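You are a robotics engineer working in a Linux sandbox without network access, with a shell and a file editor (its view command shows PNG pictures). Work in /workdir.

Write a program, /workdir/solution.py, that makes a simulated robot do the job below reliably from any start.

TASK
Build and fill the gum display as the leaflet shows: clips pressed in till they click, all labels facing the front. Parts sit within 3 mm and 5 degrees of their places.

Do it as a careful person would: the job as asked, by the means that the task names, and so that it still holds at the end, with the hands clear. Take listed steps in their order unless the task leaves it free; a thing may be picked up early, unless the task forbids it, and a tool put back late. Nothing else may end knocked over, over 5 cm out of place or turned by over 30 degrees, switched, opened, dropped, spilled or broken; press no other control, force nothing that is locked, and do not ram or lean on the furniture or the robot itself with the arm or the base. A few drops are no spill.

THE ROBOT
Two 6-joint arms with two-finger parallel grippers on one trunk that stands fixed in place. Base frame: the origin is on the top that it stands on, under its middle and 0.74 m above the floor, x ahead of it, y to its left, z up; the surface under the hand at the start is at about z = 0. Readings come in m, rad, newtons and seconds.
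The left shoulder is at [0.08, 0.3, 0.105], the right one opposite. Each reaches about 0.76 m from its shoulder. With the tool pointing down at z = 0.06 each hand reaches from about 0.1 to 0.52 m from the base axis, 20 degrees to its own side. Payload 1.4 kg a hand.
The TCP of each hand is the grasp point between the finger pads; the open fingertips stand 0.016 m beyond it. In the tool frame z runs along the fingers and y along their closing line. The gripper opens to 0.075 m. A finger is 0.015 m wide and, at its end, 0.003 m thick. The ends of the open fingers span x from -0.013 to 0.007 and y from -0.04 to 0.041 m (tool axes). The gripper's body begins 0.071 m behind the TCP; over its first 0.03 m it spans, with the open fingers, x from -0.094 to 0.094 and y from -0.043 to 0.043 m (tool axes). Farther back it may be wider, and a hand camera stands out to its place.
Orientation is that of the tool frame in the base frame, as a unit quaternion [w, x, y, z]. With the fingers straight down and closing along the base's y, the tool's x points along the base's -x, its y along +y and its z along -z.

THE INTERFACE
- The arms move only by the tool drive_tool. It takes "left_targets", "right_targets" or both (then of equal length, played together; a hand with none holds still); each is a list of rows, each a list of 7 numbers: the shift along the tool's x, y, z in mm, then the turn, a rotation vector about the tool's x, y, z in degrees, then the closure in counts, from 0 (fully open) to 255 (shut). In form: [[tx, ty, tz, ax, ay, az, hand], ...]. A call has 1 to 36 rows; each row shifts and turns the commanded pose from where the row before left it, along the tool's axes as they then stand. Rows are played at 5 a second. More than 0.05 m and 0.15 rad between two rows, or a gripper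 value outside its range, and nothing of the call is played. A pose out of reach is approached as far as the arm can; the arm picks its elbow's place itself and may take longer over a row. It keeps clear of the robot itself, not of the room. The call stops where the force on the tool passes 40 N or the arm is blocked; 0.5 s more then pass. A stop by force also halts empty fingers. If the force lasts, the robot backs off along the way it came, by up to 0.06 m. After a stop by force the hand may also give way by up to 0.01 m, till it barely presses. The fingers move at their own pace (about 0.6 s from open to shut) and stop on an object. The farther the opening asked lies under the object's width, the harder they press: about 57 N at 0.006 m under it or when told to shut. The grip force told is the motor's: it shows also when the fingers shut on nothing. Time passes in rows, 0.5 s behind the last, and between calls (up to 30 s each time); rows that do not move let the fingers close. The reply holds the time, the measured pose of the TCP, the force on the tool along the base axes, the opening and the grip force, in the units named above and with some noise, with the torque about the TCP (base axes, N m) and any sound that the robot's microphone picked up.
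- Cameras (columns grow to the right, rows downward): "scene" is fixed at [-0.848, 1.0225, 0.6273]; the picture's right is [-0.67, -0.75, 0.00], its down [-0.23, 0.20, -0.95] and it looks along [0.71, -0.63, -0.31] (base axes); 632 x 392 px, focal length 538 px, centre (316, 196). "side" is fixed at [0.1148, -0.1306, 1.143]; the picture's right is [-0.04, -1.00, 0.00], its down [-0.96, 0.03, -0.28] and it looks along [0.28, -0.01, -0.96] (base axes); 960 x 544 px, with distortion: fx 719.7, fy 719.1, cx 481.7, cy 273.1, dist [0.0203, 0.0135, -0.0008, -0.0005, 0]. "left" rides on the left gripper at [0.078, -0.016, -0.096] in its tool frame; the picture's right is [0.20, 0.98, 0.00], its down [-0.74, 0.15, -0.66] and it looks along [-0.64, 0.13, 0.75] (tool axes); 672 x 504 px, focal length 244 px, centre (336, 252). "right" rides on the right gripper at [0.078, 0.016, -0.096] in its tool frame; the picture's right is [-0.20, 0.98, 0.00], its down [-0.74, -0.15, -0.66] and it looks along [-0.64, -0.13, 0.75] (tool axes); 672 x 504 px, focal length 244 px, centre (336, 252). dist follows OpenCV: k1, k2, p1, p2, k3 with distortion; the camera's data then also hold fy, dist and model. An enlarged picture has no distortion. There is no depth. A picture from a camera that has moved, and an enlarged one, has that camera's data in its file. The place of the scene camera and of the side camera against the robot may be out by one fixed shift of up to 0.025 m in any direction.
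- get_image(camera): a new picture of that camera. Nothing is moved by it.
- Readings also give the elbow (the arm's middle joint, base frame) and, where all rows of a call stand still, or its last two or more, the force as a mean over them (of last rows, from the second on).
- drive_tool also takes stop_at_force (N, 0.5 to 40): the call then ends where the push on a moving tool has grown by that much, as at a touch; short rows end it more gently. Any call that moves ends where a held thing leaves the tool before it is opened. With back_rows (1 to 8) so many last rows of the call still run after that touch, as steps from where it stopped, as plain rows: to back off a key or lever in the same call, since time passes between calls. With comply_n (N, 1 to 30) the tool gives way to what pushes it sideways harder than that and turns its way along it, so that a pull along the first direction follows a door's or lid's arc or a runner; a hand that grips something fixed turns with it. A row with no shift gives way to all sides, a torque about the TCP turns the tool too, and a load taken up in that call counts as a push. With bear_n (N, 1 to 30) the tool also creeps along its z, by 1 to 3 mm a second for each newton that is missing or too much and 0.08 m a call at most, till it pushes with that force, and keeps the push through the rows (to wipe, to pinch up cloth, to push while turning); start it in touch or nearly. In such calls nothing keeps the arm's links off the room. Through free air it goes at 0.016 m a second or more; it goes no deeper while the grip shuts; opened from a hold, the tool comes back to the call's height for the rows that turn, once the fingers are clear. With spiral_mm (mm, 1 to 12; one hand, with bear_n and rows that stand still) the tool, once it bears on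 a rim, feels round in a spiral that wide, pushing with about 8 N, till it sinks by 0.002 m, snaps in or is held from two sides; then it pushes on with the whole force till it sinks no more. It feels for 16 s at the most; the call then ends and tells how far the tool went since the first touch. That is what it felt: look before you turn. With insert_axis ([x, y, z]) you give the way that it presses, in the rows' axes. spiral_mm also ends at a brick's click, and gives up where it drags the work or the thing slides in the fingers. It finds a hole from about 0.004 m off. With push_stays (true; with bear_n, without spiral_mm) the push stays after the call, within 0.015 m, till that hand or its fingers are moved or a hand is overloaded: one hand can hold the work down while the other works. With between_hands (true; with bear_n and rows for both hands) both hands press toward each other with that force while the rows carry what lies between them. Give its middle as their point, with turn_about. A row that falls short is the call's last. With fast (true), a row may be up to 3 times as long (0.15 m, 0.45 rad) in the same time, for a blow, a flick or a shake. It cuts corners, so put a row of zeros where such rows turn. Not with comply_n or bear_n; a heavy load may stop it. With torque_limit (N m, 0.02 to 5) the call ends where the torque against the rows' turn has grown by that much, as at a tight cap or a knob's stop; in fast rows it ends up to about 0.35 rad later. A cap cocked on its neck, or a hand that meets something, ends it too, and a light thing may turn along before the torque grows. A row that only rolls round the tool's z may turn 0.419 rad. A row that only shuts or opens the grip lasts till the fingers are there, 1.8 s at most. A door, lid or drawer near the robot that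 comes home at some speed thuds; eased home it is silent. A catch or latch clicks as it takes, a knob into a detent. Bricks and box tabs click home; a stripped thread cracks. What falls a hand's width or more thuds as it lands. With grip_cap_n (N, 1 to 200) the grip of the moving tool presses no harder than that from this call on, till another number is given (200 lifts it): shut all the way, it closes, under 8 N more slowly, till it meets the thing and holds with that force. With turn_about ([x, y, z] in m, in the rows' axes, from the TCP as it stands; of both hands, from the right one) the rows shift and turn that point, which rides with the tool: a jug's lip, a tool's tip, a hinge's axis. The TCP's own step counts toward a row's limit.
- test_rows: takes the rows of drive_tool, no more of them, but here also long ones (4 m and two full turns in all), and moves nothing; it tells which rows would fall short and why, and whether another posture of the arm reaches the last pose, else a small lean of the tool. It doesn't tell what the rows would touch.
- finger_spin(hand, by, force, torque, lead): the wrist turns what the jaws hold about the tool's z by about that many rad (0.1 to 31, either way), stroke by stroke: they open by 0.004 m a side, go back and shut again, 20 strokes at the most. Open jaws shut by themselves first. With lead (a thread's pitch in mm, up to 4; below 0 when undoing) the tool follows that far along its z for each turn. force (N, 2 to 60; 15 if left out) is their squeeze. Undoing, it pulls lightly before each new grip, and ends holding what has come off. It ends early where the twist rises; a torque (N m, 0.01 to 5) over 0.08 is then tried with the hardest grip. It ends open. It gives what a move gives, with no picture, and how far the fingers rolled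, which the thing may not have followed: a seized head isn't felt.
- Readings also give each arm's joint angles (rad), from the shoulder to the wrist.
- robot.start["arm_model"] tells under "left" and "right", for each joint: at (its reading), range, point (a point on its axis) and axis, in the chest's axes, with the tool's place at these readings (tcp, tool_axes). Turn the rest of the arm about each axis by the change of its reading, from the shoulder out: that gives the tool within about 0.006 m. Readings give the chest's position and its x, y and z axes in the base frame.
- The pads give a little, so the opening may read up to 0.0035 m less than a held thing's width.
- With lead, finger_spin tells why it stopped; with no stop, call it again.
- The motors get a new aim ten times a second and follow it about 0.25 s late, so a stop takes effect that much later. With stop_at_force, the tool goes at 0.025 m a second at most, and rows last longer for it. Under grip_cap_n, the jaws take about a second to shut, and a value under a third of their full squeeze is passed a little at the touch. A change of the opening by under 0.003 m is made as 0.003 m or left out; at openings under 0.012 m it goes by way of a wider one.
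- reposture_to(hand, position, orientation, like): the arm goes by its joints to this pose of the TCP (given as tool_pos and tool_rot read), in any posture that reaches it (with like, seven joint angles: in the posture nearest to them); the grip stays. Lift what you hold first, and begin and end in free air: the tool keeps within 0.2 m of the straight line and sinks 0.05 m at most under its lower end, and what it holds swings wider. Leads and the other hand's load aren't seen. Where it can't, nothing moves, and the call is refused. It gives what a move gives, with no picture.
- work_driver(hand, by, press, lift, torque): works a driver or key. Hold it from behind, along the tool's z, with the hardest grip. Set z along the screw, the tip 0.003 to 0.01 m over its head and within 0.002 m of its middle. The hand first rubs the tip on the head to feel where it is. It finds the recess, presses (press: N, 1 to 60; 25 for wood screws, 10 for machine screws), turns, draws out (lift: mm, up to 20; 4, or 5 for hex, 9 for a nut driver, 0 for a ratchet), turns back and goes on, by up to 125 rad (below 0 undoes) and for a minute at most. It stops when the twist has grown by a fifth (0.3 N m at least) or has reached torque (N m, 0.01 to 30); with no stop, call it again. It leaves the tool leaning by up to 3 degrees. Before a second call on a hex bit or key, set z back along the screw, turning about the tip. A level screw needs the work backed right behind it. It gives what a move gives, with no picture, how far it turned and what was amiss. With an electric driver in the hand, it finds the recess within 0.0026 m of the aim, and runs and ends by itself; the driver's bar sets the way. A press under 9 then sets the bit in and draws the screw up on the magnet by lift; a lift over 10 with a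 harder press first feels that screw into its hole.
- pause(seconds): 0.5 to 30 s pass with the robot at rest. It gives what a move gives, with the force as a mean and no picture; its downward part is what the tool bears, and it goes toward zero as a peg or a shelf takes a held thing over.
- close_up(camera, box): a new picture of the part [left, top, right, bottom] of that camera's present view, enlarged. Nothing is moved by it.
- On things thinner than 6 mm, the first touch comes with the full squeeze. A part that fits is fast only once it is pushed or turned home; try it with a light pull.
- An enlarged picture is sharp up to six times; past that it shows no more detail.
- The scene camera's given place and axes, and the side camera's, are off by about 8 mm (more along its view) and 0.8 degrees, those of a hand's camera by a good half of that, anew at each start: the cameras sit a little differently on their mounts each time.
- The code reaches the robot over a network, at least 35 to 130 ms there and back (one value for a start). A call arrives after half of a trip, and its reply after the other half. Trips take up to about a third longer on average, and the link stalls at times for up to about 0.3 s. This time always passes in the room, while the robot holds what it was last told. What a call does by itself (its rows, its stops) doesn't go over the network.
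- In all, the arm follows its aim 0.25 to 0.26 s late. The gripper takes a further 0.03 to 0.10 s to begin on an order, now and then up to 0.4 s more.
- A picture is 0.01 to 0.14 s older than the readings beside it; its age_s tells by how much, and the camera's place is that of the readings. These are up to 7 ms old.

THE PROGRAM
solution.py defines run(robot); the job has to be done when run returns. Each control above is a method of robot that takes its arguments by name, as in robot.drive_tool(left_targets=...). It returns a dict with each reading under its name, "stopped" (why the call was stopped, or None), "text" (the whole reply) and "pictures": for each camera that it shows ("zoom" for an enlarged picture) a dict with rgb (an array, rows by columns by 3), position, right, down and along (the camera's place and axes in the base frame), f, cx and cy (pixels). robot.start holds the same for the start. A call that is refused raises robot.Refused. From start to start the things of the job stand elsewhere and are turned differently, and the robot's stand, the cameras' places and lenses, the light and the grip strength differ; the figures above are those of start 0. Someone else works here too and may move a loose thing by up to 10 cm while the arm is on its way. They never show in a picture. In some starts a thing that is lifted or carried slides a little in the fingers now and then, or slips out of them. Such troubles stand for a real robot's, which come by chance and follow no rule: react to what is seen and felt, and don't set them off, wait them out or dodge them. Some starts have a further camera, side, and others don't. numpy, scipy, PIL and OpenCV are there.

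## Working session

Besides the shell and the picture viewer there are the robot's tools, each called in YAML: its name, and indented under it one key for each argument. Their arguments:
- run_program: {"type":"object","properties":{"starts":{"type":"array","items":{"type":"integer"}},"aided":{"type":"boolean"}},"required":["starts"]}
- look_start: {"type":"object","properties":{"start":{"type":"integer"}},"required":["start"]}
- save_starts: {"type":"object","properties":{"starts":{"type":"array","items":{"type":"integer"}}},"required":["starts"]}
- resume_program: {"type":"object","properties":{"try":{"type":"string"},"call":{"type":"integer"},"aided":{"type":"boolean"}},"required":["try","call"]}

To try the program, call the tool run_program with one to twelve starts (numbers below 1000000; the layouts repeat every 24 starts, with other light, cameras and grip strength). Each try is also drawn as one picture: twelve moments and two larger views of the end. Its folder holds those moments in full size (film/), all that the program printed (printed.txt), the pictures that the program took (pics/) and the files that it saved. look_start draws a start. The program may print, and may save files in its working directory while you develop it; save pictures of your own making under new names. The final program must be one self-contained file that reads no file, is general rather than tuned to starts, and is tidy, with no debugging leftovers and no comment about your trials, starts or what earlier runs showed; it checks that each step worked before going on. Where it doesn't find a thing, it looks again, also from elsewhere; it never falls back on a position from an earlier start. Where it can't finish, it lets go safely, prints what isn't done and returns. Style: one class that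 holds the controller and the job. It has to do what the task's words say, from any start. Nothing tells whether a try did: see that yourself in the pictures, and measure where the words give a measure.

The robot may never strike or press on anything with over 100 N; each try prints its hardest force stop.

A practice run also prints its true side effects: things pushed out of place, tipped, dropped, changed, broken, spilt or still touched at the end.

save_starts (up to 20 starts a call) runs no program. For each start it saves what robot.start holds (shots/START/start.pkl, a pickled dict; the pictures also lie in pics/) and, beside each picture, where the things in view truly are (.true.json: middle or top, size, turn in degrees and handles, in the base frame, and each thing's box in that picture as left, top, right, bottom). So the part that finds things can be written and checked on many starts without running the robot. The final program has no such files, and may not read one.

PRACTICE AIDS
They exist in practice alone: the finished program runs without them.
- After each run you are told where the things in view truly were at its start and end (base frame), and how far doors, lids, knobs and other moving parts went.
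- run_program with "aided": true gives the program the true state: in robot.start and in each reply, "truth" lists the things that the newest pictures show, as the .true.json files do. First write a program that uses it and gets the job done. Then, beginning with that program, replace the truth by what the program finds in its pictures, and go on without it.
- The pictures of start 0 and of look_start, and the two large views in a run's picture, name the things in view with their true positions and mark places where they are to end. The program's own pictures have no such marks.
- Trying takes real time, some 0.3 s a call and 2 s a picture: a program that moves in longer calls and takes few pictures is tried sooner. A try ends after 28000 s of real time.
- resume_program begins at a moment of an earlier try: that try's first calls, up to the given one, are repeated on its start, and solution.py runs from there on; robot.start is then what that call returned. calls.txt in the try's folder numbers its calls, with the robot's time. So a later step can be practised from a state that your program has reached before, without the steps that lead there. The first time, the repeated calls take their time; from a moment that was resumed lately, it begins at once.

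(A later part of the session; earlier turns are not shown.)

```bash
cd /workdir && cat src/e_space.py src/f_grips.py src/h_plan.py
```

```text
# ---------------------------------------------------------------- free space

def obstacle(T, corners):
    """The box, or the cylinder if they are many, that holds these corners at pose T."""
    if len(corners) == 8:
        own = pose(unit(corners[[4, 2, 1]] - corners[0]).T)
        T, corners = T @ own, apply(inv(own), corners)
    low, high = corners.min(0), corners.max(0)
    half = (high - low) / 2
    radius = half[0] * (len(corners) > 60)
    centre, extent = apply(T, low + half), abs(T[:3, :3]) @ half
    return Record(axes=T[:3, :3], centre=centre, half=half - [radius, radius, 0], radius=radius,
                  low=centre - extent, high=centre + extent)


def obstacles_of(things):
    return [obstacle(thing.pose, solid) for thing in things for solid in thing.kind.shape.solids]


def clearance(points, radii, obstacles, balls=None, enough=0.03):
    """For each set of spheres, its least distance to the obstacles and to further spheres."""
    flat, radii = points.reshape(-1, 3), np.broadcast_to(radii, points.shape[:-1]).ravel()
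    least = np.full(len(flat), enough)
    low, high = flat.T - (radii + enough), flat.T + (radii + enough)
    lowest, highest = low.min(1, initial=9), high.max(1, initial=-9)

    def within(a, b):
        if (a > highest).any() or (b < lowest).any():
            return []
        near = np.flatnonzero((low[2] < b[2]) & (low[1] < b[1]) & (high[1] > a[1]))
        return near[(low[0, near] < b[0]) & (high[0, near] > a[0])]

    for thing in obstacles:
        near = within(thing.low, thing.high)
        if len(near):
            x, y, z = (abs((flat[near] - thing.centre) @ thing.axes) - thing.half).T
            out = np.hypot(x.clip(0), y.clip(0)) + np.maximum(x, y).clip(max=0) - thing.radius
            out = np.hypot(out.clip(0), z.clip(0)) + np.maximum(out, z).clip(max=0)
            least[near] = np.minimum(least[near], out - radii[near])
    for group in np.array_split(balls, len(balls) // 12 + 1) if balls is not None else ():
        near = within((group[:, :3] - group[:, 3:]).min(0), (group[:, :3] + group[:, 3:]).max(0))
        if len(near):
            least[near] = np.minimum(least[near], (cdist(flat[near], group[:, :3]) - group[:, 3]).min(1) - radii[near])
    return least.reshape(points.shape[:-1]).min(-1)


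def chain(a, b, radius, count):
    return np.c_[np.linspace(a, b, count), np.full(count, radius)] * MM


def finger_balls():
    rows, sections = [], np.array(FINGER_SECTIONS)[::-1].T
    for z in (14.2, 10.5, 6, 1, -5, -12, -20, -30, -41, -53):
        x0, x1, inner, outer = (np.interp(z, sections[0], column) for column in sections[1:5])
        r = (outer - inner) / 2
        count = round((x0 - x1 - 1.5 * r) / max(4.5, 1.9 * r)) + 1
        rows.append(chain([x0 - 0.8 * r, inner + r, z], [x1 + 0.8 * r, inner + r, z], r, count))
    return np.concatenate(rows)


FINGER_BALLS = finger_balls()
HAND_BALLS = np.concatenate([chain([-2, y, -75], [-85, y, -75], 17, 5) for y in (-33, -11, 11, 33)]
                            + [chain([87, -15, -106], [87, 15, -106], 21, 3), chain([60, 0, -114], [0, 0, -120], 20, 3),
                               chain([-78, 0, -100], [-44, 0, -110], 26, 2), chain([-44, 0, -112], [-44, 0, -140], 36, 2)])
LINK_BALLS = (chain([0, 0, 140], [0, 0, 264], 50, 3), chain([30, 0, 50], [245, 0, 60], 46, 6),
              chain([-25, 0, -74], [25, 0, -74], 44, 2))
ROBOT_SOLIDS = [(turn(1, -12 * DEG, -0.01 * X), lathe([(30, 0), (30, 900)]) * MM),
                (shift(-0.02 * X), lathe([(54, 0), (54, 80)]) * MM)]
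ROBOT_SOLIDS += [(shift(arm_root(hand) * [1, 1, 0]), solid * MM) for hand in SIDE
                 for solid in (slab(76, 204, 0, 22), lathe([(50, 0), (50, 140)]))]
FIXTURES = [obstacle(*solid) for solid in ROBOT_SOLIDS]
JOINT_LEVERS = np.array([0.45, 0.45, 0.4, 0.26, 0.2, 0.13])
ROOM = 0.022
GRIP_PLAY = 0.018
RELEASE_PLAY = 0.011


def tool_balls(opening, load=()):
    """Spheres (x, y, z, radius) that stand for the gripper and the points of its load."""
    finger = FINGER_BALLS + [0, opening / 2, 0, 0]
    return np.r_[finger, finger * [1, -1, 1, 1], HAND_BALLS, np.c_[np.reshape(load, (-1, 3)), np.zeros(len(load))]]


def placed(T, balls):
    return np.c_[apply(T, balls[:, :3]), balls[:, 3]]


def arm_balls(hand, q, tool):
    return np.concatenate([placed(T, balls) for T, balls in zip(links(hand, q), (*LINK_BALLS, tool))])


def link_solids(hand, q):
    """Convex solids round the upper arm, the forearm and the wrist."""
    ball = unit(block(*[(-1, 0, 1)] * 3))
    return [apply(T, np.concatenate([b[:3] + b[3] * ball for b in balls] + [0.04 * ball]))
            for T, balls in zip(links(hand, q), LINK_BALLS)]


def room(space, q):
    """The free distance round an arm in each of these postures."""
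    groups = (*LINK_BALLS, space.tool)
    frames = links(space.hand, q)
    points = np.concatenate([apply(T, balls[:, :3]) for T, balls in zip(frames, groups)], 1)
    radii = np.concatenate(groups)[:, 3]
    free = np.minimum(clearance(points, radii, space.obstacles, space.other), (points[..., 2] - radii).min(1) - space.floor)
    outer = space.tool[norm(space.tool[:, :3] + WRIST_TO_TCP) > 0.11][::3]
    for T, balls in zip(frames, LINK_BALLS[:2]):
        local, axis = apply(inv(T) @ frames[3], outer[:, :3]) - balls[0, :3], balls[-1, :3] - balls[0, :3]
        apart = norm(local - (local @ axis / dot(axis, axis)).clip(0, 1)[..., None] * axis)
        free = np.minimum(free, 2 * ((apart - outer[:, 3]).min(1) - balls[0, 3]))
    return free


def stride(a, b):
    return norm((a - b) * JOINT_LEVERS)


def raised(space, q, height):
    """The posture with the TCP that much higher, tilted where the joints' limits ask for it."""
    goal, weights = shift(height * Z) @ forward(space.hand, q), np.repeat([1, 0.04], 3)
    free = np.ones(6)
    for _ in range(8):
        J = jacobian(space.hand, q) * weights[:, None] * free
        q = q + np.linalg.solve(J.T @ J + 2e-4 * np.eye(6), J.T @ (gap(goal, forward(space.hand, q)) * weights)).clip(-0.3, 0.3)
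        free = free * ((q > space.low) & (q < space.high))
        q = q.clip(space.low, space.high)
    return q


def find_path(space, start, goal, rng, growth=0.15):
    """Postures between which the arm can go straight in joint space, or None."""
    ends = room(space, np.array([start, goal])) - 2 * MM

    def passable(a, b):
        q = np.linspace(a, b, int(stride(a, b) / 0.012) + 2)
        wanted = np.minimum(ends[0] + growth * stride(q, start), ends[1] + growth * stride(q, goal)).clip(max=ROOM)
        return all((room(space, q[k::3]) >= wanted[k::3]).all() for k in range(min(3, len(q))))

    if passable(start, goal):
        return [start, goal]
    trees = [[[start]], [[goal]]]
    for tree, height in product(trees, (0.03, 0.03, 0.04, 0.05, 0.07, 0.08)):
        above_it = raised(space, tree[-1][-1], height)
        if passable(tree[-1][-1], above_it):
            tree.append(tree[-1] + [above_it])
    pairs = sorted(product(*trees), key=lambda pair: len(pair[0]) ** 2 + len(pair[1]) ** 2)
    path = next((a + b[::-1] for a, b in pairs if passable(a[-1], b[-1])), None)
    for attempt in range(0 if path else 500):
        tree, other = trees[attempt % 2], trees[1 - attempt % 2]
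        aim = (start + rng.random() * (goal - start) + rng.normal([0, -0.3, -0.1, 0, 0, 0], 0.6)).clip(space.low, space.high)
        branch = min(tree, key=lambda b: stride(b[-1], aim) * rng.uniform(1, 1.5))
        step = branch[-1] + (aim - branch[-1]) * min(1, rng.uniform(0.02, 0.2) / stride(aim, branch[-1]))
        if passable(branch[-1], step):
            tree.append(branch + [step])
            twin = min(other, key=lambda b: stride(b[-1], step) * rng.uniform(1, 1.5))
            if passable(step, twin[-1]):
                path = (tree[-1] + twin[::-1])[::-1 if attempt % 2 else 1]
                break
    if not path:
        return find_path(space, start, goal, rng, growth / 4) if growth > 0.02 else None
    for _ in range(16):
        i, j = np.sort(rng.integers(len(path) - 1, size=2))
        a, b = (path[k] + rng.random() * (path[k + 1] - path[k]) for k in (i, j))
        if i < j and passable(a, b):
            path = path[:i + 1] + [a, b] + path[j + 1:]
    return path


def paced(hand, path, step=0.045):
    """Postures along a path, one for each row of a drive."""
    q = np.concatenate([np.linspace(a, b, int(stride(a, b) / 0.002) + 2) for a, b in zip(path, path[1:])])
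    T = forward(hand, q)
    moves = gap(T[1:], T[:-1])
    effort = np.max([norm(moves[:, :3]) / step, norm(moves[:, 3:]) / 0.14, abs(np.diff(q, axis=0)).max(1) / 0.2], 0)
    spent = np.r_[0, np.cumsum(effort)]
    marks = np.linspace(0, spent[-1], int(spent[-1]) + 2)[1:]
    return np.stack([np.interp(marks, spent, joint) for joint in q.T], 1)


def viewpoints(hand, target, distances, rng, count=3000):
    """Random postures in which the hand's camera sees a point from above, beyond the fingertips."""
    bearing = np.arctan2(*(target - arm_root(hand))[1::-1])
    pitch, lean, roll, across, down, distance = rng.uniform([-1.7, -1.1, -2, -0.6, -0.6, distances[0]],
                                                            [0.2, 1.1, 2, 0.6, -0.3, distances[1]], (count, 6)).T
    T = turn(2, bearing) @ turn(1, pitch) @ turn(0, lean) @ POINT_DOWN @ turn(2, roll)
    seen = unit(np.c_[across, down, np.ones(count)]) * distance[:, None]
    T[:, :3, 3] = target - (T @ nominal_mount(hand) @ shift(seen))[:, :3, 3]
    steepness = ((T @ nominal_mount(hand))[:, 2, 3] - target[2]) / distance
    q = inverse(hand, T)
    keep = (slack(q) > 0.08) & (steepness > 0.6)
    return q[keep], steepness[keep]


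# ---------------------------------------------------------------- the kinds of things, and ways to hold them

def pinches(close, inward, tips, tilts, width, cost, seats=False, depth=0.0):
    """Tool poses in a part's frame that close along one axis and reach inward to the given points (mm)."""
    grips = []
    for tip, tilt, across in product(tips, tilts, (close, -close)):
        along = rot(close * tilt * DEG) @ inward
        corner = 0 if depth else 5.85 * abs(np.sin(tilt * DEG))
        T = pose(np.c_[np.cross(across, along), across, along], (tip - corner * inward) * MM)
        grips.append(Record(pose=T @ shift([0.85 * MM, 0, depth * MM - FINGER_TIP]), width=width * MM,
                            cost=cost + 0.5 * (tilt / 45) ** 2, seats=seats))
    return grips


def fan(limit, step=15):
    return np.arange(-limit, limit + 1, step)


def strip_grips(places, end):
    """By the blade, to seat a divider or the rail; by the flange of its foot, to lift one that lies."""
    grips = pinches(Y, -Z, [(0, 0, 9)], fan(50, 10), 2.6, 0, True)
    grips += pinches(Y, -Z, [(x, 0, 9) for x in (-12, 12)], fan(50, 10), 2.6, 0.2, True)
    grips += pinches(Y, -Z, [(x, 0, 9) for x in (-end, end)], fan(60, 20), 2.6, 0.3)
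    for side in (1, -1):
        grips += pinches(Z, -side * Y, [(x, side * 2, 2.4) for x in places], fan(45), FOOT_HEIGHT, 0.5)
    return grips


def ticket_grips():
    grips = pinches(Y, -Z, [(0, 0.9, 9)], fan(50, 10), 3.4, 0, True)
    grips += pinches(Y, -Z, [(x, 0.9, 14) for x in (-8, 8)], fan(50, 10), 3.4, 0.2, True)
    for side in (1, -1):
        grips += pinches(X, -side * Y, [(0, -3 * side, 4)], fan(45), 48, 0.3)
        grips += pinches(Z, -side * Y, [(x, 0.9 + side * 2.4, 2.4) for x in (-12, 12)], fan(45), FOOT_HEIGHT, 1.0)
        grips += pinches(Y, side * X, [(0, 0.9, 20)], fan(30), 3.4, 0.5)
    return grips


def pusher_grips():
    grips = pinches(Y, -Z, [(0, -10.8, 27)], fan(30, 10), 2.4, 0, True)
    grips += pinches(Y, -Z, [(0, -10.8, 38)], fan(60, 10), 2.4, 0.3, True, 10)
    for side in (1, -1):
        grips += pinches(X, -side * Y, [(0, -6 * side, 3)], fan(45), 30, 0.3)
        grips += pinches(Y, side * X, [(6 * side, -10.8, 42)], fan(30), 2.4, 0.5)
    return grips


def pot_grips():
    return [grip for close in radial(np.arange(0, 180, 15) * DEG)
            for grip in pinches(close, -Z, [(0, 0, 68)], fan(105), 45, 0, True, 7)]


def sign_grips():
    grips = pinches(Y, -Z, [(x, 0, 143) for x in (-25, 0, 25)], fan(60), 3.8, 0, True, 10)
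    for side in (1, -1):
        grips += pinches(Y, unit(side * X - Z), [(-70 * side, 0, 140)], fan(45), 3.8, 1.0, True, 10)
        grips += pinches(X, side * Y, [(x, 2 * side, 108) for x in POST_X], fan(45), 10, 1.0)
    return grips


def make_kind(name, shape, colour, grips=(), rests=None, twin=False, step=7.5):
    """A kind of thing; a twin looks and serves the same when it is turned by half a turn."""
    stances, poses = [], []
    for rest in rests or rest_poses(shape):
        upright = rest[2, 2] > 0.99
        if upright or not twin or rest[2, 1] > 0.5:
            stances.append(rest)
            poses += list(turn(2, np.arange(0, 180 if twin and upright else 360, step) * DEG) @ rest)
    points = shape.edges[::len(shape.edges) // 90 + 1, :3]
    part, shut = [obstacle(np.eye(4), solid) for solid in shape.solids], tool_balls(0)
    backs = np.arange(0, 0.09, 0.004)
    for grip in grips:
        free = clearance(apply(grip.pose @ shift(-np.outer(backs, Z)), shut[:, :3]), shut[:, 3], part)
        grip.back = shift(-(backs[free < 0.002].max(initial=0) + 0.022) * Z)
    return Record(name=name, shape=shape, colour=colour, grips=grips, stances=np.array(stances), rests=np.array(poses),
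                  twins=turn(2, np.pi * np.arange(1 + twin)), points=points, stations=None)


def make_kinds():
    def fixture(name, shape, colour):
        return make_kind(name, shape, colour, rests=[shift(-shape.centre * [1, 1, 0])], twin=True)

    leaflet, pot, ticket = leaflet_shape(), pot_shape(), ticket_shape()
    lying = turn(0, np.pi / 2, [0, pot.centre[2], POT_RADIUS * MM])
    kinds = [make_kind("leaflet", leaflet, "other", rests=[turn(2, np.pi) @ shift(-leaflet.centre * Y)], twin=True),
             fixture("carton", make_shape([slab(190, 130, 0, 100)], step=8), "brown"),
             fixture("holder", make_shape([slab(170, 34, 0, 28)], step=5), "brown"),
             fixture("base", base_shape(), "grey"),
             make_kind("divider", divider_shape(), "white", strip_grips((-45, -25, 0, 25, 45), 40), twin=True),
             make_kind("rail", rail_shape(), "teal", strip_grips((-60, -30, 0, 30, 60), 50), twin=True),
             make_kind("pusher", pusher_shape(), "black", pusher_grips(), step=15),
             make_kind("sign", sign_shape(), "teal", sign_grips())]
    for flavour in LANE_X:
        kinds += [make_kind(flavour + " ticket", ticket, flavour, ticket_grips(), step=15),
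                  make_kind(flavour + " pot", pot, flavour, pot_grips(), [np.eye(4), lying], True, 15)]
    return {kind.name: kind for kind in kinds}


def make_places(kinds):
    """Where each part goes on the base, in the leaflet's order; depth is how far it sinks into its hole."""
    def place(name, x, y, z=BASE_TOP - POCKET_DEPTH, depth=POCKET_DEPTH, yaw=0.0):
        return Record(kind=kinds[name], pose=turn(2, yaw, np.array([x, y, z]) * MM), depth=depth * MM,
                      clips=z < BASE_TOP, thing=None, clicked=False)

    places = [place("divider", x, DIVIDER_Y, yaw=np.pi / 2) for x in DIVIDER_X]
    places += [place("pusher", x, PUSHER_Y) for x in LANE_X.values()]
    places += [place("rail", 0, RAIL_Y)]
    places += [place(flavour + " ticket", x, TICKET_Y) for flavour, x in LANE_X.items()]
    places += [place(flavour + " pot", x, y, BASE_TOP, 0) for y in POT_Y for flavour, x in LANE_X.items()]
    return places + [place("sign", 0, SOCKET_Y, BASE_TOP, SOCKET_TOP - BASE_TOP)]


def centre_of(thing):
    return apply(thing.pose, thing.kind.shape.centre)


def corners_of(thing):
    return apply(thing.pose, thing.kind.shape.corners)


# ---------------------------------------------------------------- choosing grips

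LIFT = shift(0.035 * Z)
ENTRY = np.array([0, -0.008, 0.045])
PRESS_FORCES = (14, 22, 28, 32, 35)
HANDOVER_COST = 2.0
SET_DOWN_COST = 3.0


def reach_costs(arm, *tools):
    """Costs that grow as the arm nears its limits in any of the given tool poses; infinite beyond them."""
    least = np.ones(tools[0].shape[:-2])
    for T in tools:
        left = least > 0.03
        least[left] = np.minimum(least[left], slack(inverse(arm.hand, T[left]) - arm.errors[:6] * ERROR_SPREAD[:6]))
    return np.where(least > 0.03, 0.06 / least.clip(0.03), np.inf)


def stacked(grips, name):
    return np.array([getattr(grip, name) for grip in grips])


def make_stations(kind, arms, rng):
    """Poses on the table and in the air at which a part can change grips, with what each grip costs there.

    The columns are the grips of the left hand, then those of the right hand.
    """
    holds, backs, count = stacked(kind.grips, "pose"), stacked(kind.grips, "back"), len(kind.grips)
    balls = np.array([placed(grip.pose, tool_balls(grip.width + GRIP_PLAY)) for grip in kind.grips])

    stance = rng.integers(len(kind.stances), size=2500)
    table = turn(2, rng.uniform(0, 2 * np.pi, 2500), rng.uniform([0.12, -0.45, 0], [0.5, 0.45, 0], (2500, 3)))
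    table = table @ kind.stances[stance]
    lowest = np.array([(apply(T, balls[..., :3])[..., 2] - balls[..., 3]).min(1) for T in kind.stances])
    steady = (kind.name != "sign") & ((kind.stances[:, 2, 2] > 0.99) | (not kind.name.endswith("pot")))
    tools, usable = table[:, None] @ holds, ((lowest > 0.001) & steady[:, None])[stance]
    table_costs = np.full((2, *usable.shape), np.inf, np.float32)
    for costs, arm in zip(table_costs, arms):
        costs[usable] = reach_costs(arm, tools[usable], LIFT @ tools[usable], (tools @ backs)[usable])

    tries = 1 if kind.name.endswith("pot") else 4000
    air = pose(Rotation.from_quat(rng.standard_normal((tries, 4))).as_matrix(),
               rng.uniform([0.2, -0.12, 0.09], [0.42, 0.12, 0.22], (tries, 3))) @ shift(-kind.shape.centre)
    tools = air[:, None] @ holds
    air_costs = np.array([reach_costs(arm, tools, tools @ backs @ shift(-0.015 * Z)) for arm in arms], np.float32)
    air_costs += 2 * tools[..., 2, 3] + 2 * (tools[..., 2, 2] + 0.5).clip(0)
    pairs = np.full((count, count), np.inf, np.float32)
    for k, left in enumerate(air_costs[0].T):
        pairs[k] = (left[left < 9, None] + air_costs[1, left < 9]).min(0, initial=np.inf)
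        apart = (pairs[k] < 9) & (holds[:, :3, 2] @ holds[k, :3, 2] < 0.5)
        if apart.any():
            pairs[k, apart] += crowding(clearance(balls[apart, :, :3], balls[apart, :, 3], [], balls[k], 0.02) - 0.003)
        pairs[k, ~apart] = np.inf
    never = np.full_like(pairs, np.inf)
    return Record(table=table, table_costs=np.hstack(table_costs), air=air, air_costs=np.hstack(air_costs),
                  pair_costs=np.block([[never, pairs], [pairs.T, never]]) + HANDOVER_COST)


def crowding(free):
    return np.where(free > 0.001, 0.008 / free.clip(0.001), np.inf)


def cheapest_chain(start, finish, holding, table, pairs):
    """The cheapest way from a first grip to a last, as (grip, table station or None) steps, and its cost."""
    to_go, choices = finish + holding, []
    for _ in range(3):
        resting, passing = table + to_go, pairs + to_go
        putting = table + resting.min(1)[:, None] + SET_DOWN_COST
        options = np.array([finish, passing.min(1), putting.min(0)])
        choices.append((options.argmin(0), passing.argmin(1), putting.argmin(0), resting.argmin(1)))
        to_go = options.min(0) + holding
    grip, steps = np.argmin(start + to_go), []
    for option, taker, station, picker in choices[::-1]:
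        if option[grip] == 0:
            break
        steps.append((grip, station[grip] if option[grip] == 2 else None))
        grip = picker[station[grip]] if option[grip] == 2 else taker[grip]
    return steps + [(grip, None)], np.min(start + to_go)
```

```bash
cd /workdir && sed -n 1,330p src/i_job.py
```

```text
# ---------------------------------------------------------------- the controller and the job

PICTURE = np.array([672, 504])
SURVEY = ((1.5, 0.6, -1.9), (0.8, 0.6, -1.9), (0, 0.6, -1.9), (-0.8, 0.5, -1.9), (-0.9, -0.6, 1.9), (0, -0.6, 1.9))
WORKSPACE = np.array([0.38, 0, 0]), (0.42, 0.9)
DITHER = np.outer([1, -0.8, 0.6, -0.4, 0], [0.5, 0.8, -0.8, 0.8, 0.6, 0.6]) * DEG
GOOD_FIT = 0.55


def high_posture(hand, yaw, lean, roll):
    """A posture well above everything on the table; the right arm mirrors the left."""
    return np.array([yaw * SIDE[hand], -0.2, 1.5, 1.45, lean * SIDE[hand], roll * SIDE[hand]])


class DisplayBuilder:
    """Finds the parts with the hand cameras and sets them into the display's base.

    Poses are true ones, in the base frame; an arm's q and aim are joint angles as its motors read them.
    A step that does not work out raises RuntimeError.
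    """

    def __init__(self, robot):
        self.robot = robot
        self.rng = np.random.default_rng(0)
        self.kinds = make_kinds()
        self.places = make_places(self.kinds)
        self.things = []
        self.base = None
        self.arms = {hand: Record(hand=hand, errors=np.zeros(20), mount=nominal_mount(hand), table=None, load=None,
                                  grip=None, asked_opening=FULL_OPENING, trim=np.zeros(6), adrift=True)
                     for hand in SIDE}
        self.read(robot.start)
        for arm in self.arms.values():
            arm.aim = arm.q

    # ------------------------------------------------------------ moving

    def read(self, reply):
        for hand, arm in self.arms.items():
            arm.joints, arm.opening = reply[hand + "_joint angles"], reply[hand + "_opening"]
            q = (np.delete(arm.joints, 2) - [0, 0, 0, 0, np.pi / 2, 0]) * np.where([1, 0, 0, 0, 1, 1], -SIDE[hand], 1)
            arm.q = q + np.linalg.pinv(jacobian(hand, q)[:3]) @ (reply[hand + "_tool_pos"] - forward(hand, q)[:3, 3])
            if arm.load:
                arm.load.pose = self.tool(arm) @ inv(arm.grip.pose)

    def tool(self, arm):
        return forward(arm.hand, true_joints(arm.errors, arm.q))

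    def drive(self, arm, postures):
        """Plays a row for each posture; returns whether a click was heard."""
        clicked = False
        for chunk in np.array_split(postures, (len(postures) + 35) // 36):
            T = forward(arm.hand, np.r_[[arm.aim], chunk])
            steps = inv(T[:-1]) @ T[1:]
            closure = 255 * np.clip(1 - arm.asked_opening / FULL_OPENING, 0, 1)
            rows = np.c_[steps[:, :3, 3] / MM, rotvec(steps[:, :3, :3]) / DEG, np.full(len(steps), closure)]
            reply = self.robot.drive_tool(**{arm.hand + "_targets": rows.tolist()})
            self.read(reply)
            clicked |= "snap" in str(reply.get("heard"))
            arm.aim = chunk[-1]
            if reply["stopped"]:
                arm.aim, arm.trim, arm.adrift = arm.q, np.zeros(6), True
                if not clicked:
                    raise RuntimeError(f"the {arm.hand} arm was stopped: {reply['stopped']}")
        return clicked

    def set_opening(self, arm, opening):
        arm.asked_opening = opening
        self.drive(arm, arm.aim[None])

    def space(self, arm, opening, ignored=(), load=(), other=None):
        offset = arm.errors[:6] * ERROR_SPREAD[:6]
        things = [thing for thing in self.things if not any(thing is item for item in ignored)]
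        return Record(hand=arm.hand, tool=tool_balls(opening, load), obstacles=FIXTURES + obstacles_of(things),
                      other=other, floor=0.0, low=JOINT_LOW + offset + 0.02, high=JOINT_HIGH + offset - 0.02)

    def present_space(self, arm):
        other = self.arms[OTHER[arm.hand]]
        load = apply(inv(arm.grip.pose), arm.load.kind.points) if arm.load else ()
        return self.space(arm, max(arm.opening, arm.asked_opening), [arm.load], load,
                          arm_balls(other.hand, true_joints(other.errors, other.q), tool_balls(other.opening)))

    def posture(self, arm, T):
        """The readings at which the tool has these poses."""
        q = read_joints(arm.errors, inverse(arm.hand, T))
        if (slack(q) < -0.01).any():
            raise RuntimeError(f"the {arm.hand} arm cannot reach")
        return q.clip(JOINT_LOW, JOINT_HIGH)

    def travel(self, arm, q):
        """Goes to a posture by a way that keeps clear of everything known."""
        path = find_path(self.present_space(arm), *true_joints(arm.errors, np.array([arm.q, q])), self.rng)
        if not path:
            raise RuntimeError(f"no free way for the {arm.hand} arm")
        arm.trim = np.zeros(6)
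        self.drive(arm, paced(arm.hand, [arm.aim, *read_joints(arm.errors, np.array(path[1:]))]))

    def slide(self, arm, T, gain=0.0, step=0.015):
        """Goes straight to a pose; the gain is the share of the arm's present lag that is made up for."""
        arm.trim = arm.trim + gain * (arm.aim - arm.trim - arm.q) if gain else np.zeros(6)
        start = self.tool(arm)
        way = gap(T, start)
        poses = nudge(start, np.linspace(0 * way, way, int(norm(way[:3]) / 0.012) + 2)[1:])
        path = (self.posture(arm, poses) + arm.trim).clip(JOINT_LOW, JOINT_HIGH)
        self.drive(arm, paced(arm.hand, [arm.aim, *path], step))

    def settle(self, arm, T, points, tolerance, tries):
        """Goes to a pose until the given points of the tool are within a tolerance (x, y, z) of their places."""
        for gain in [1.0] + [0.6] * (tries - 1):
            self.slide(arm, T, gain)
            if norm((apply(self.tool(arm), points) - apply(T, points)) / tolerance).max() < 1:
                break

    def press(self, arm, T, force):
        """Bears down on the held part with the tool at pose T; returns whether it clicked."""
        q = self.posture(arm, T)
        aim = q + arm.trim + force * lean_per_newton(arm.hand, q, inv(arm.grip.pose)[:3, 3])
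        rows = np.r_[paced(arm.hand, [arm.aim, aim], 0.008), aim + DITHER * (force / 15 + 0.5)]
        return self.drive(arm, rows.clip(JOINT_LOW, JOINT_HIGH))

    def park(self, arm):
        """Takes an arm out of the way, and sets its commanded pose anew if a stop has made that unsure."""
        q = high_posture(arm.hand, 1.0, 0, 0)
        if stride(arm.aim, q) > 0.01:
            self.travel(arm, q)
        if arm.adrift:
            T = forward(arm.hand, q)
            quaternion = np.roll(Rotation.from_matrix(T[:3, :3]).as_quat(), 1)
            self.read(self.robot.reposture_to(hand=arm.hand, position=T[:3, 3].tolist(),
                                              orientation=quaternion.tolist(), like=arm.joints))
            arm.aim, arm.adrift = q, False

    def make_way(self, arm):
        self.park(self.arms[OTHER[arm.hand]])

    # ------------------------------------------------------------ seeing

    def look(self, arm, around=None):
        """A picture from the hand's camera, enlarged round the given points if there are any."""
        if around is None:
            picture = self.robot.get_image(camera=arm.hand)["pictures"][arm.hand]
        else:
            pixels = project(arm.lens, apply(inv(self.tool(arm) @ arm.mount), around)).clip(0, PICTURE)
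            size = PICTURE * np.clip(((np.ptp(pixels, axis=0) + 50) / PICTURE).max(), 0.2, 1)
            corner = ((pixels.min(0) + pixels.max(0) - size) / 2).clip(0, PICTURE - size)
            picture = self.robot.close_up(camera=arm.hand, box=np.r_[corner, corner + size].tolist())["pictures"]["zoom"]
        axes = Rotation.from_matrix(np.c_[picture["right"], picture["down"], picture["along"]]).as_matrix()
        other = self.arms[OTHER[arm.hand]]
        view = Record(rgb=np.float32(picture["rgb"]), focal=picture["f"], hand=arm.hand, opening=arm.opening,
                      centre=np.array([picture["cx"], picture["cy"]]) - 0.5, tones=None, maps={},
                      q=inverse(arm.hand, pose(axes, picture["position"]) @ inv(nominal_mount(arm.hand))),
                      other=(other, other.q, other.opening))
        if around is None:
            arm.lens = Record(focal=view.focal, centre=view.centre)
        return self.placed_view(view)

    def placed_view(self, view):
        """Gives a view its camera's pose and the robot's solids, by what is now known of the arms' errors."""
        arm = self.arms[view.hand]
        view.tool = forward(arm.hand, true_joints(arm.errors, view.q))
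        view.pose = view.tool @ arm.mount
        view.robot = [apply(*solid) for solid in ROBOT_SOLIDS]
        for each, q, opening in ((arm, view.q, view.opening), view.other):
            q = true_joints(each.errors, q)
            view.robot += link_solids(each.hand, q) + [apply(forward(each.hand, q), s) for s in gripper_solids(opening)]
        if arm.table is not None:
            view.table = exposed(arm.table, view.rgb)
        return view

    def cover(self, views, but=None):
        """Hides the robot and the known things from the search for silhouettes."""
        solids = [apply(t.pose, solid) for t in self.things if t is not but for solid in t.kind.shape.solids]
        for view in views:
            view.covered = paint(view, view.robot + solids)

    def blockers(self, view, thing):
        """Half spaces of the solids that may hide part of a thing in a view."""
        hulls = [half_spaces(solid / MM) for solid in view.robot]
        hulls += [hull @ inv(t.pose) for t in self.things if t is not thing for hull in t.kind.shape.hulls]
        points = apply(thing.pose, thing.kind.points)
        return [hull - [0, 0, 0, 1.5 * MM] for hull in hulls if behind(hull, view.pose[:3, 3], points, 0.02).any()]

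    def fit(self, view, thing, prior, guesses=None):
        """The best fit of a thing's edges to a view, begun at its known pose or at each of the guesses."""
        kind, fits, blockers = thing.kind, [], self.blockers(view, thing)
        field = edge_field(view, "dark" if kind.name == "base" else kind.colour)
        for guess in [thing.pose] * 2 if guesses is None else guesses:
            found = search(kind.shape, field, guess, prior, view, blockers, self.rng)
            if kind.name.endswith("pot"):
                guess, found = [guess, found] @ label_turn(found, view, kind.colour, blockers)
            fits.append(refine(kind.shape, found, guess, 4 * prior, view, blockers))
        return max(fits, key=lambda fit: fit.quality)

    def measure(self, arm, thing, prior):
        """The pose of a thing that should be in the camera's view, in the tool's frame."""
        view = self.look(arm, corners_of(thing))
        fit = self.fit(view, thing, prior)
        if fit.quality < GOOD_FIT + 0.15:
            fit = max(fit, self.fit(view, thing, 9 * prior, [thing.pose] * 5), key=lambda fit: fit.quality)
        if fit.quality < GOOD_FIT:
            raise RuntimeError(f"the {thing.kind.name} is not where it should be")
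        return inv(view.tool) @ fit.pose

    def measure_load(self, arm):
        """Finds how the held part sits in the fingers."""
        arm.grip.pose = inv(self.measure(arm, arm.load, spread([1.5, 0.7, 1.5], [1.5, 3, 1], self.tool(arm)[:3, :3])))
        arm.load.pose = self.tool(arm) @ inv(arm.grip.pose)

    def go_and_see(self, arm, thing, before):
        """Brings the camera to where it has a clear view of a thing, unlike the postures before."""
        centre, radius = centre_of(thing), thing.kind.shape.radius
        q, steepness = viewpoints(arm.hand, centre, (0.19 + 0.6 * radius, 0.27 + 0.8 * radius), self.rng)
        costs = 3 * abs(steepness - 0.82) + stride(q, arm.q)
        if before:
            costs -= 0.8 * cdist(q, before).min(1)
        q = q[np.argsort(costs)[:400]]
        space = self.present_space(arm)
        space.floor = 0.07
        q = q[room(space, q) > ROOM]
        if not len(q):
            raise RuntimeError(f"the {arm.hand} camera cannot get a view of the {thing.kind.name}")
        sight = np.linspace(centre, (forward(arm.hand, q) @ arm.mount)[:, :3, 3], 20, axis=1)
        clear = clearance(sight, 0, self.space(arm, 0, [thing]).obstacles)
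        before.append(q[np.argmax(clear > clear.max() - 0.005)])
        self.make_way(arm)
        self.travel(arm, read_joints(arm.errors, before[-1]).clip(JOINT_LOW, JOINT_HIGH))

    def survey(self, wander=0.0):
        """Pictures of the whole table from both hands."""
        views = []
        for arm in self.arms.values():
            self.make_way(arm)
            arm.asked_opening = FULL_OPENING
            for yaw, lean, roll in SURVEY:
                self.travel(arm, high_posture(arm.hand, yaw + self.rng.uniform(-wander, wander), lean, roll))
                views.append(self.look(arm))
        return views

    def learn_cameras(self, views):
        """Finds each camera's colour cast from the table, and its seat from the fingers that it sees."""
        shape, prior = fingers_shape(FULL_OPENING), spread(4, 0.35)
        for arm in self.arms.values():
            own = [view for view in views if view.hand == arm.hand]
            arm.table, fits = table_colour(own), []
            for view in own:
                self.placed_view(view).pose = nominal_mount(arm.hand)
                found = search(shape, edge_field(view, "dark"), np.eye(4), prior, view, [], self.rng)
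                fits.append(refine(shape, found, np.eye(4), prior, view, []))
            fits = sorted(fits, key=lambda fit: -fit.quality)[:3]
            arm.fingers = Record(pose=nudge(np.eye(4), gap(stacked(fits, "pose"), np.eye(4)).mean(0)),
                                 root=np.linalg.cholesky(fits[0].covariance + spread(0.3, 0.1)))
            arm.mount = true_mount(arm, arm.errors)

    def find_base(self, views):
        """Finds the base, and the errors of both arms from how it looks to them in many postures."""
        kind, found = self.kinds["base"], []
        self.cover([self.placed_view(view) for view in views])
        for view in views:
            for spot in spots(kind, [view], *WORKSPACE)[:2]:
                scores, poses = match(kind, [view], spot)
                if scores.max() > 0.35:
                    guess = Record(kind=kind, pose=poses[scores.argmax()])
                    quarters = guess.pose @ turn(2, np.arange(4) * np.pi / 2)
                    found.append((self.fit(view, guess, spread([6, 6, 10], [1.5, 1.5, 3]), quarters), view))
        best = max((fit for fit, _ in found), key=lambda fit: fit.quality, default=None)
        if not best or best.quality < GOOD_FIT:
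            raise RuntimeError("the base is not in sight")
        level = turn(2, np.arctan2(best.pose[1, 0], best.pose[0, 0]), best.pose[:3, 3] * [1, 1, 0])
        sightings = [sighting(view, fit, kind.shape.centre) for fit, view in found
                     if fit.quality > best.quality - 0.12 and norm(gap(fit.pose, level)) < 0.3]
        self.base = Record(kind=kind, pose=calibrate(self.arms, sightings, level))
        self.take_stock(views)
        for arm in self.arms.values():
            before = []
            for _ in range(5):
                self.go_and_see(arm, self.base, before)
                view = self.look(arm, corners_of(self.base))
                J = jacobian(arm.hand, view.q, apply(inv(view.tool), centre_of(self.base)))
                fit = self.fit(view, self.base, J @ J.T * DEG ** 2 + spread(3, 0.3), [self.base.pose] * 3)
                if fit.quality > 0.7:
                    sightings.append(sighting(view, fit, kind.shape.centre))
                    self.base.pose = calibrate(self.arms, sightings, self.base.pose)

    def discover(self, names, views, least):
        """Adds things of the named kinds where their silhouettes fit best, the clearest first."""
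        def rated(name, spot):
            scores, poses = match(self.kinds[name], views, spot)
            return Record(name=name, spot=spot, score=scores.max(), pose=poses[scores.argmax()])

        self.cover(views)
        candidates = [rated(name, spot) for name in sorted(set(names))
                      for spot in spots(self.kinds[name], views, *WORKSPACE)[:4 * names.count(name) + 4]]
        while candidates and max(c.score for c in candidates) > least:
            best = max(candidates, key=lambda c: c.score)
            self.things.append(Record(kind=self.kinds[best.name], pose=best.pose))
            names.remove(best.name)
            self.cover(views)
            reach = 2.5 * self.kinds[best.name].shape.radius
            candidates = [rated(c.name, c.spot) if norm(c.spot - best.spot) < reach else c
                          for c in candidates if c.name in names]

    def polish(self, thing, views, prior):
        """Corrects a thing's place on the table by its edges in the views that show most of it."""
        def shown(view):
            return len(outline(thing.kind.shape, thing.pose, view, self.blockers(view, thing)).points)

        fits = [self.fit(view, thing, prior) for view in sorted(views, key=shown)[-3:]]
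        centre = thing.kind.shape.centre
        step = np.median(gap(stacked(fits, "pose"), thing.pose, centre), 0)
        thing.pose = nudge(thing.pose, step * [1, 1, 0, 0, 0, 1], centre)

    def take_stock(self, views):
        """Finds everything on the table that is not yet part of the display."""
        self.things = [self.base] + [place.thing for place in self.places if place.thing]
        self.cover([self.placed_view(view) for view in views])
        beyond = centre_of(self.base) + [(x, y, 0.1) for x in (0.25, 0.4) for y in (-0.15, 0, 0.15)]
        scores, poses = max((match(self.kinds["leaflet"], views, spot) for spot in beyond), key=lambda m: m[0].max())
        self.things.append(Record(kind=self.kinds["leaflet"], pose=poses[scores.argmax()]))
        self.polish(self.things[-1], views, spread([12, 12, 3], [0.5, 0.5, 3]))
        self.discover(["carton"] * 2, views, 0.25)
        self.discover(["holder"], views, 0.15)
        wanted = [place.kind.name for place in self.places if not place.thing]
        if "sign" in wanted and self.things[-1].kind.name == "holder" and self.sign_in(self.things[-1], views):
            wanted.remove("sign")
        self.discover(wanted, views, 0.25)

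    def sign_in(self, holder, views):
        """Adds the sign if its print shows above its holder."""
        kind, best = self.kinds["sign"], (0, None)
        for T in holder.pose @ turn(2, [0, np.pi], 0.004 * Z):
```

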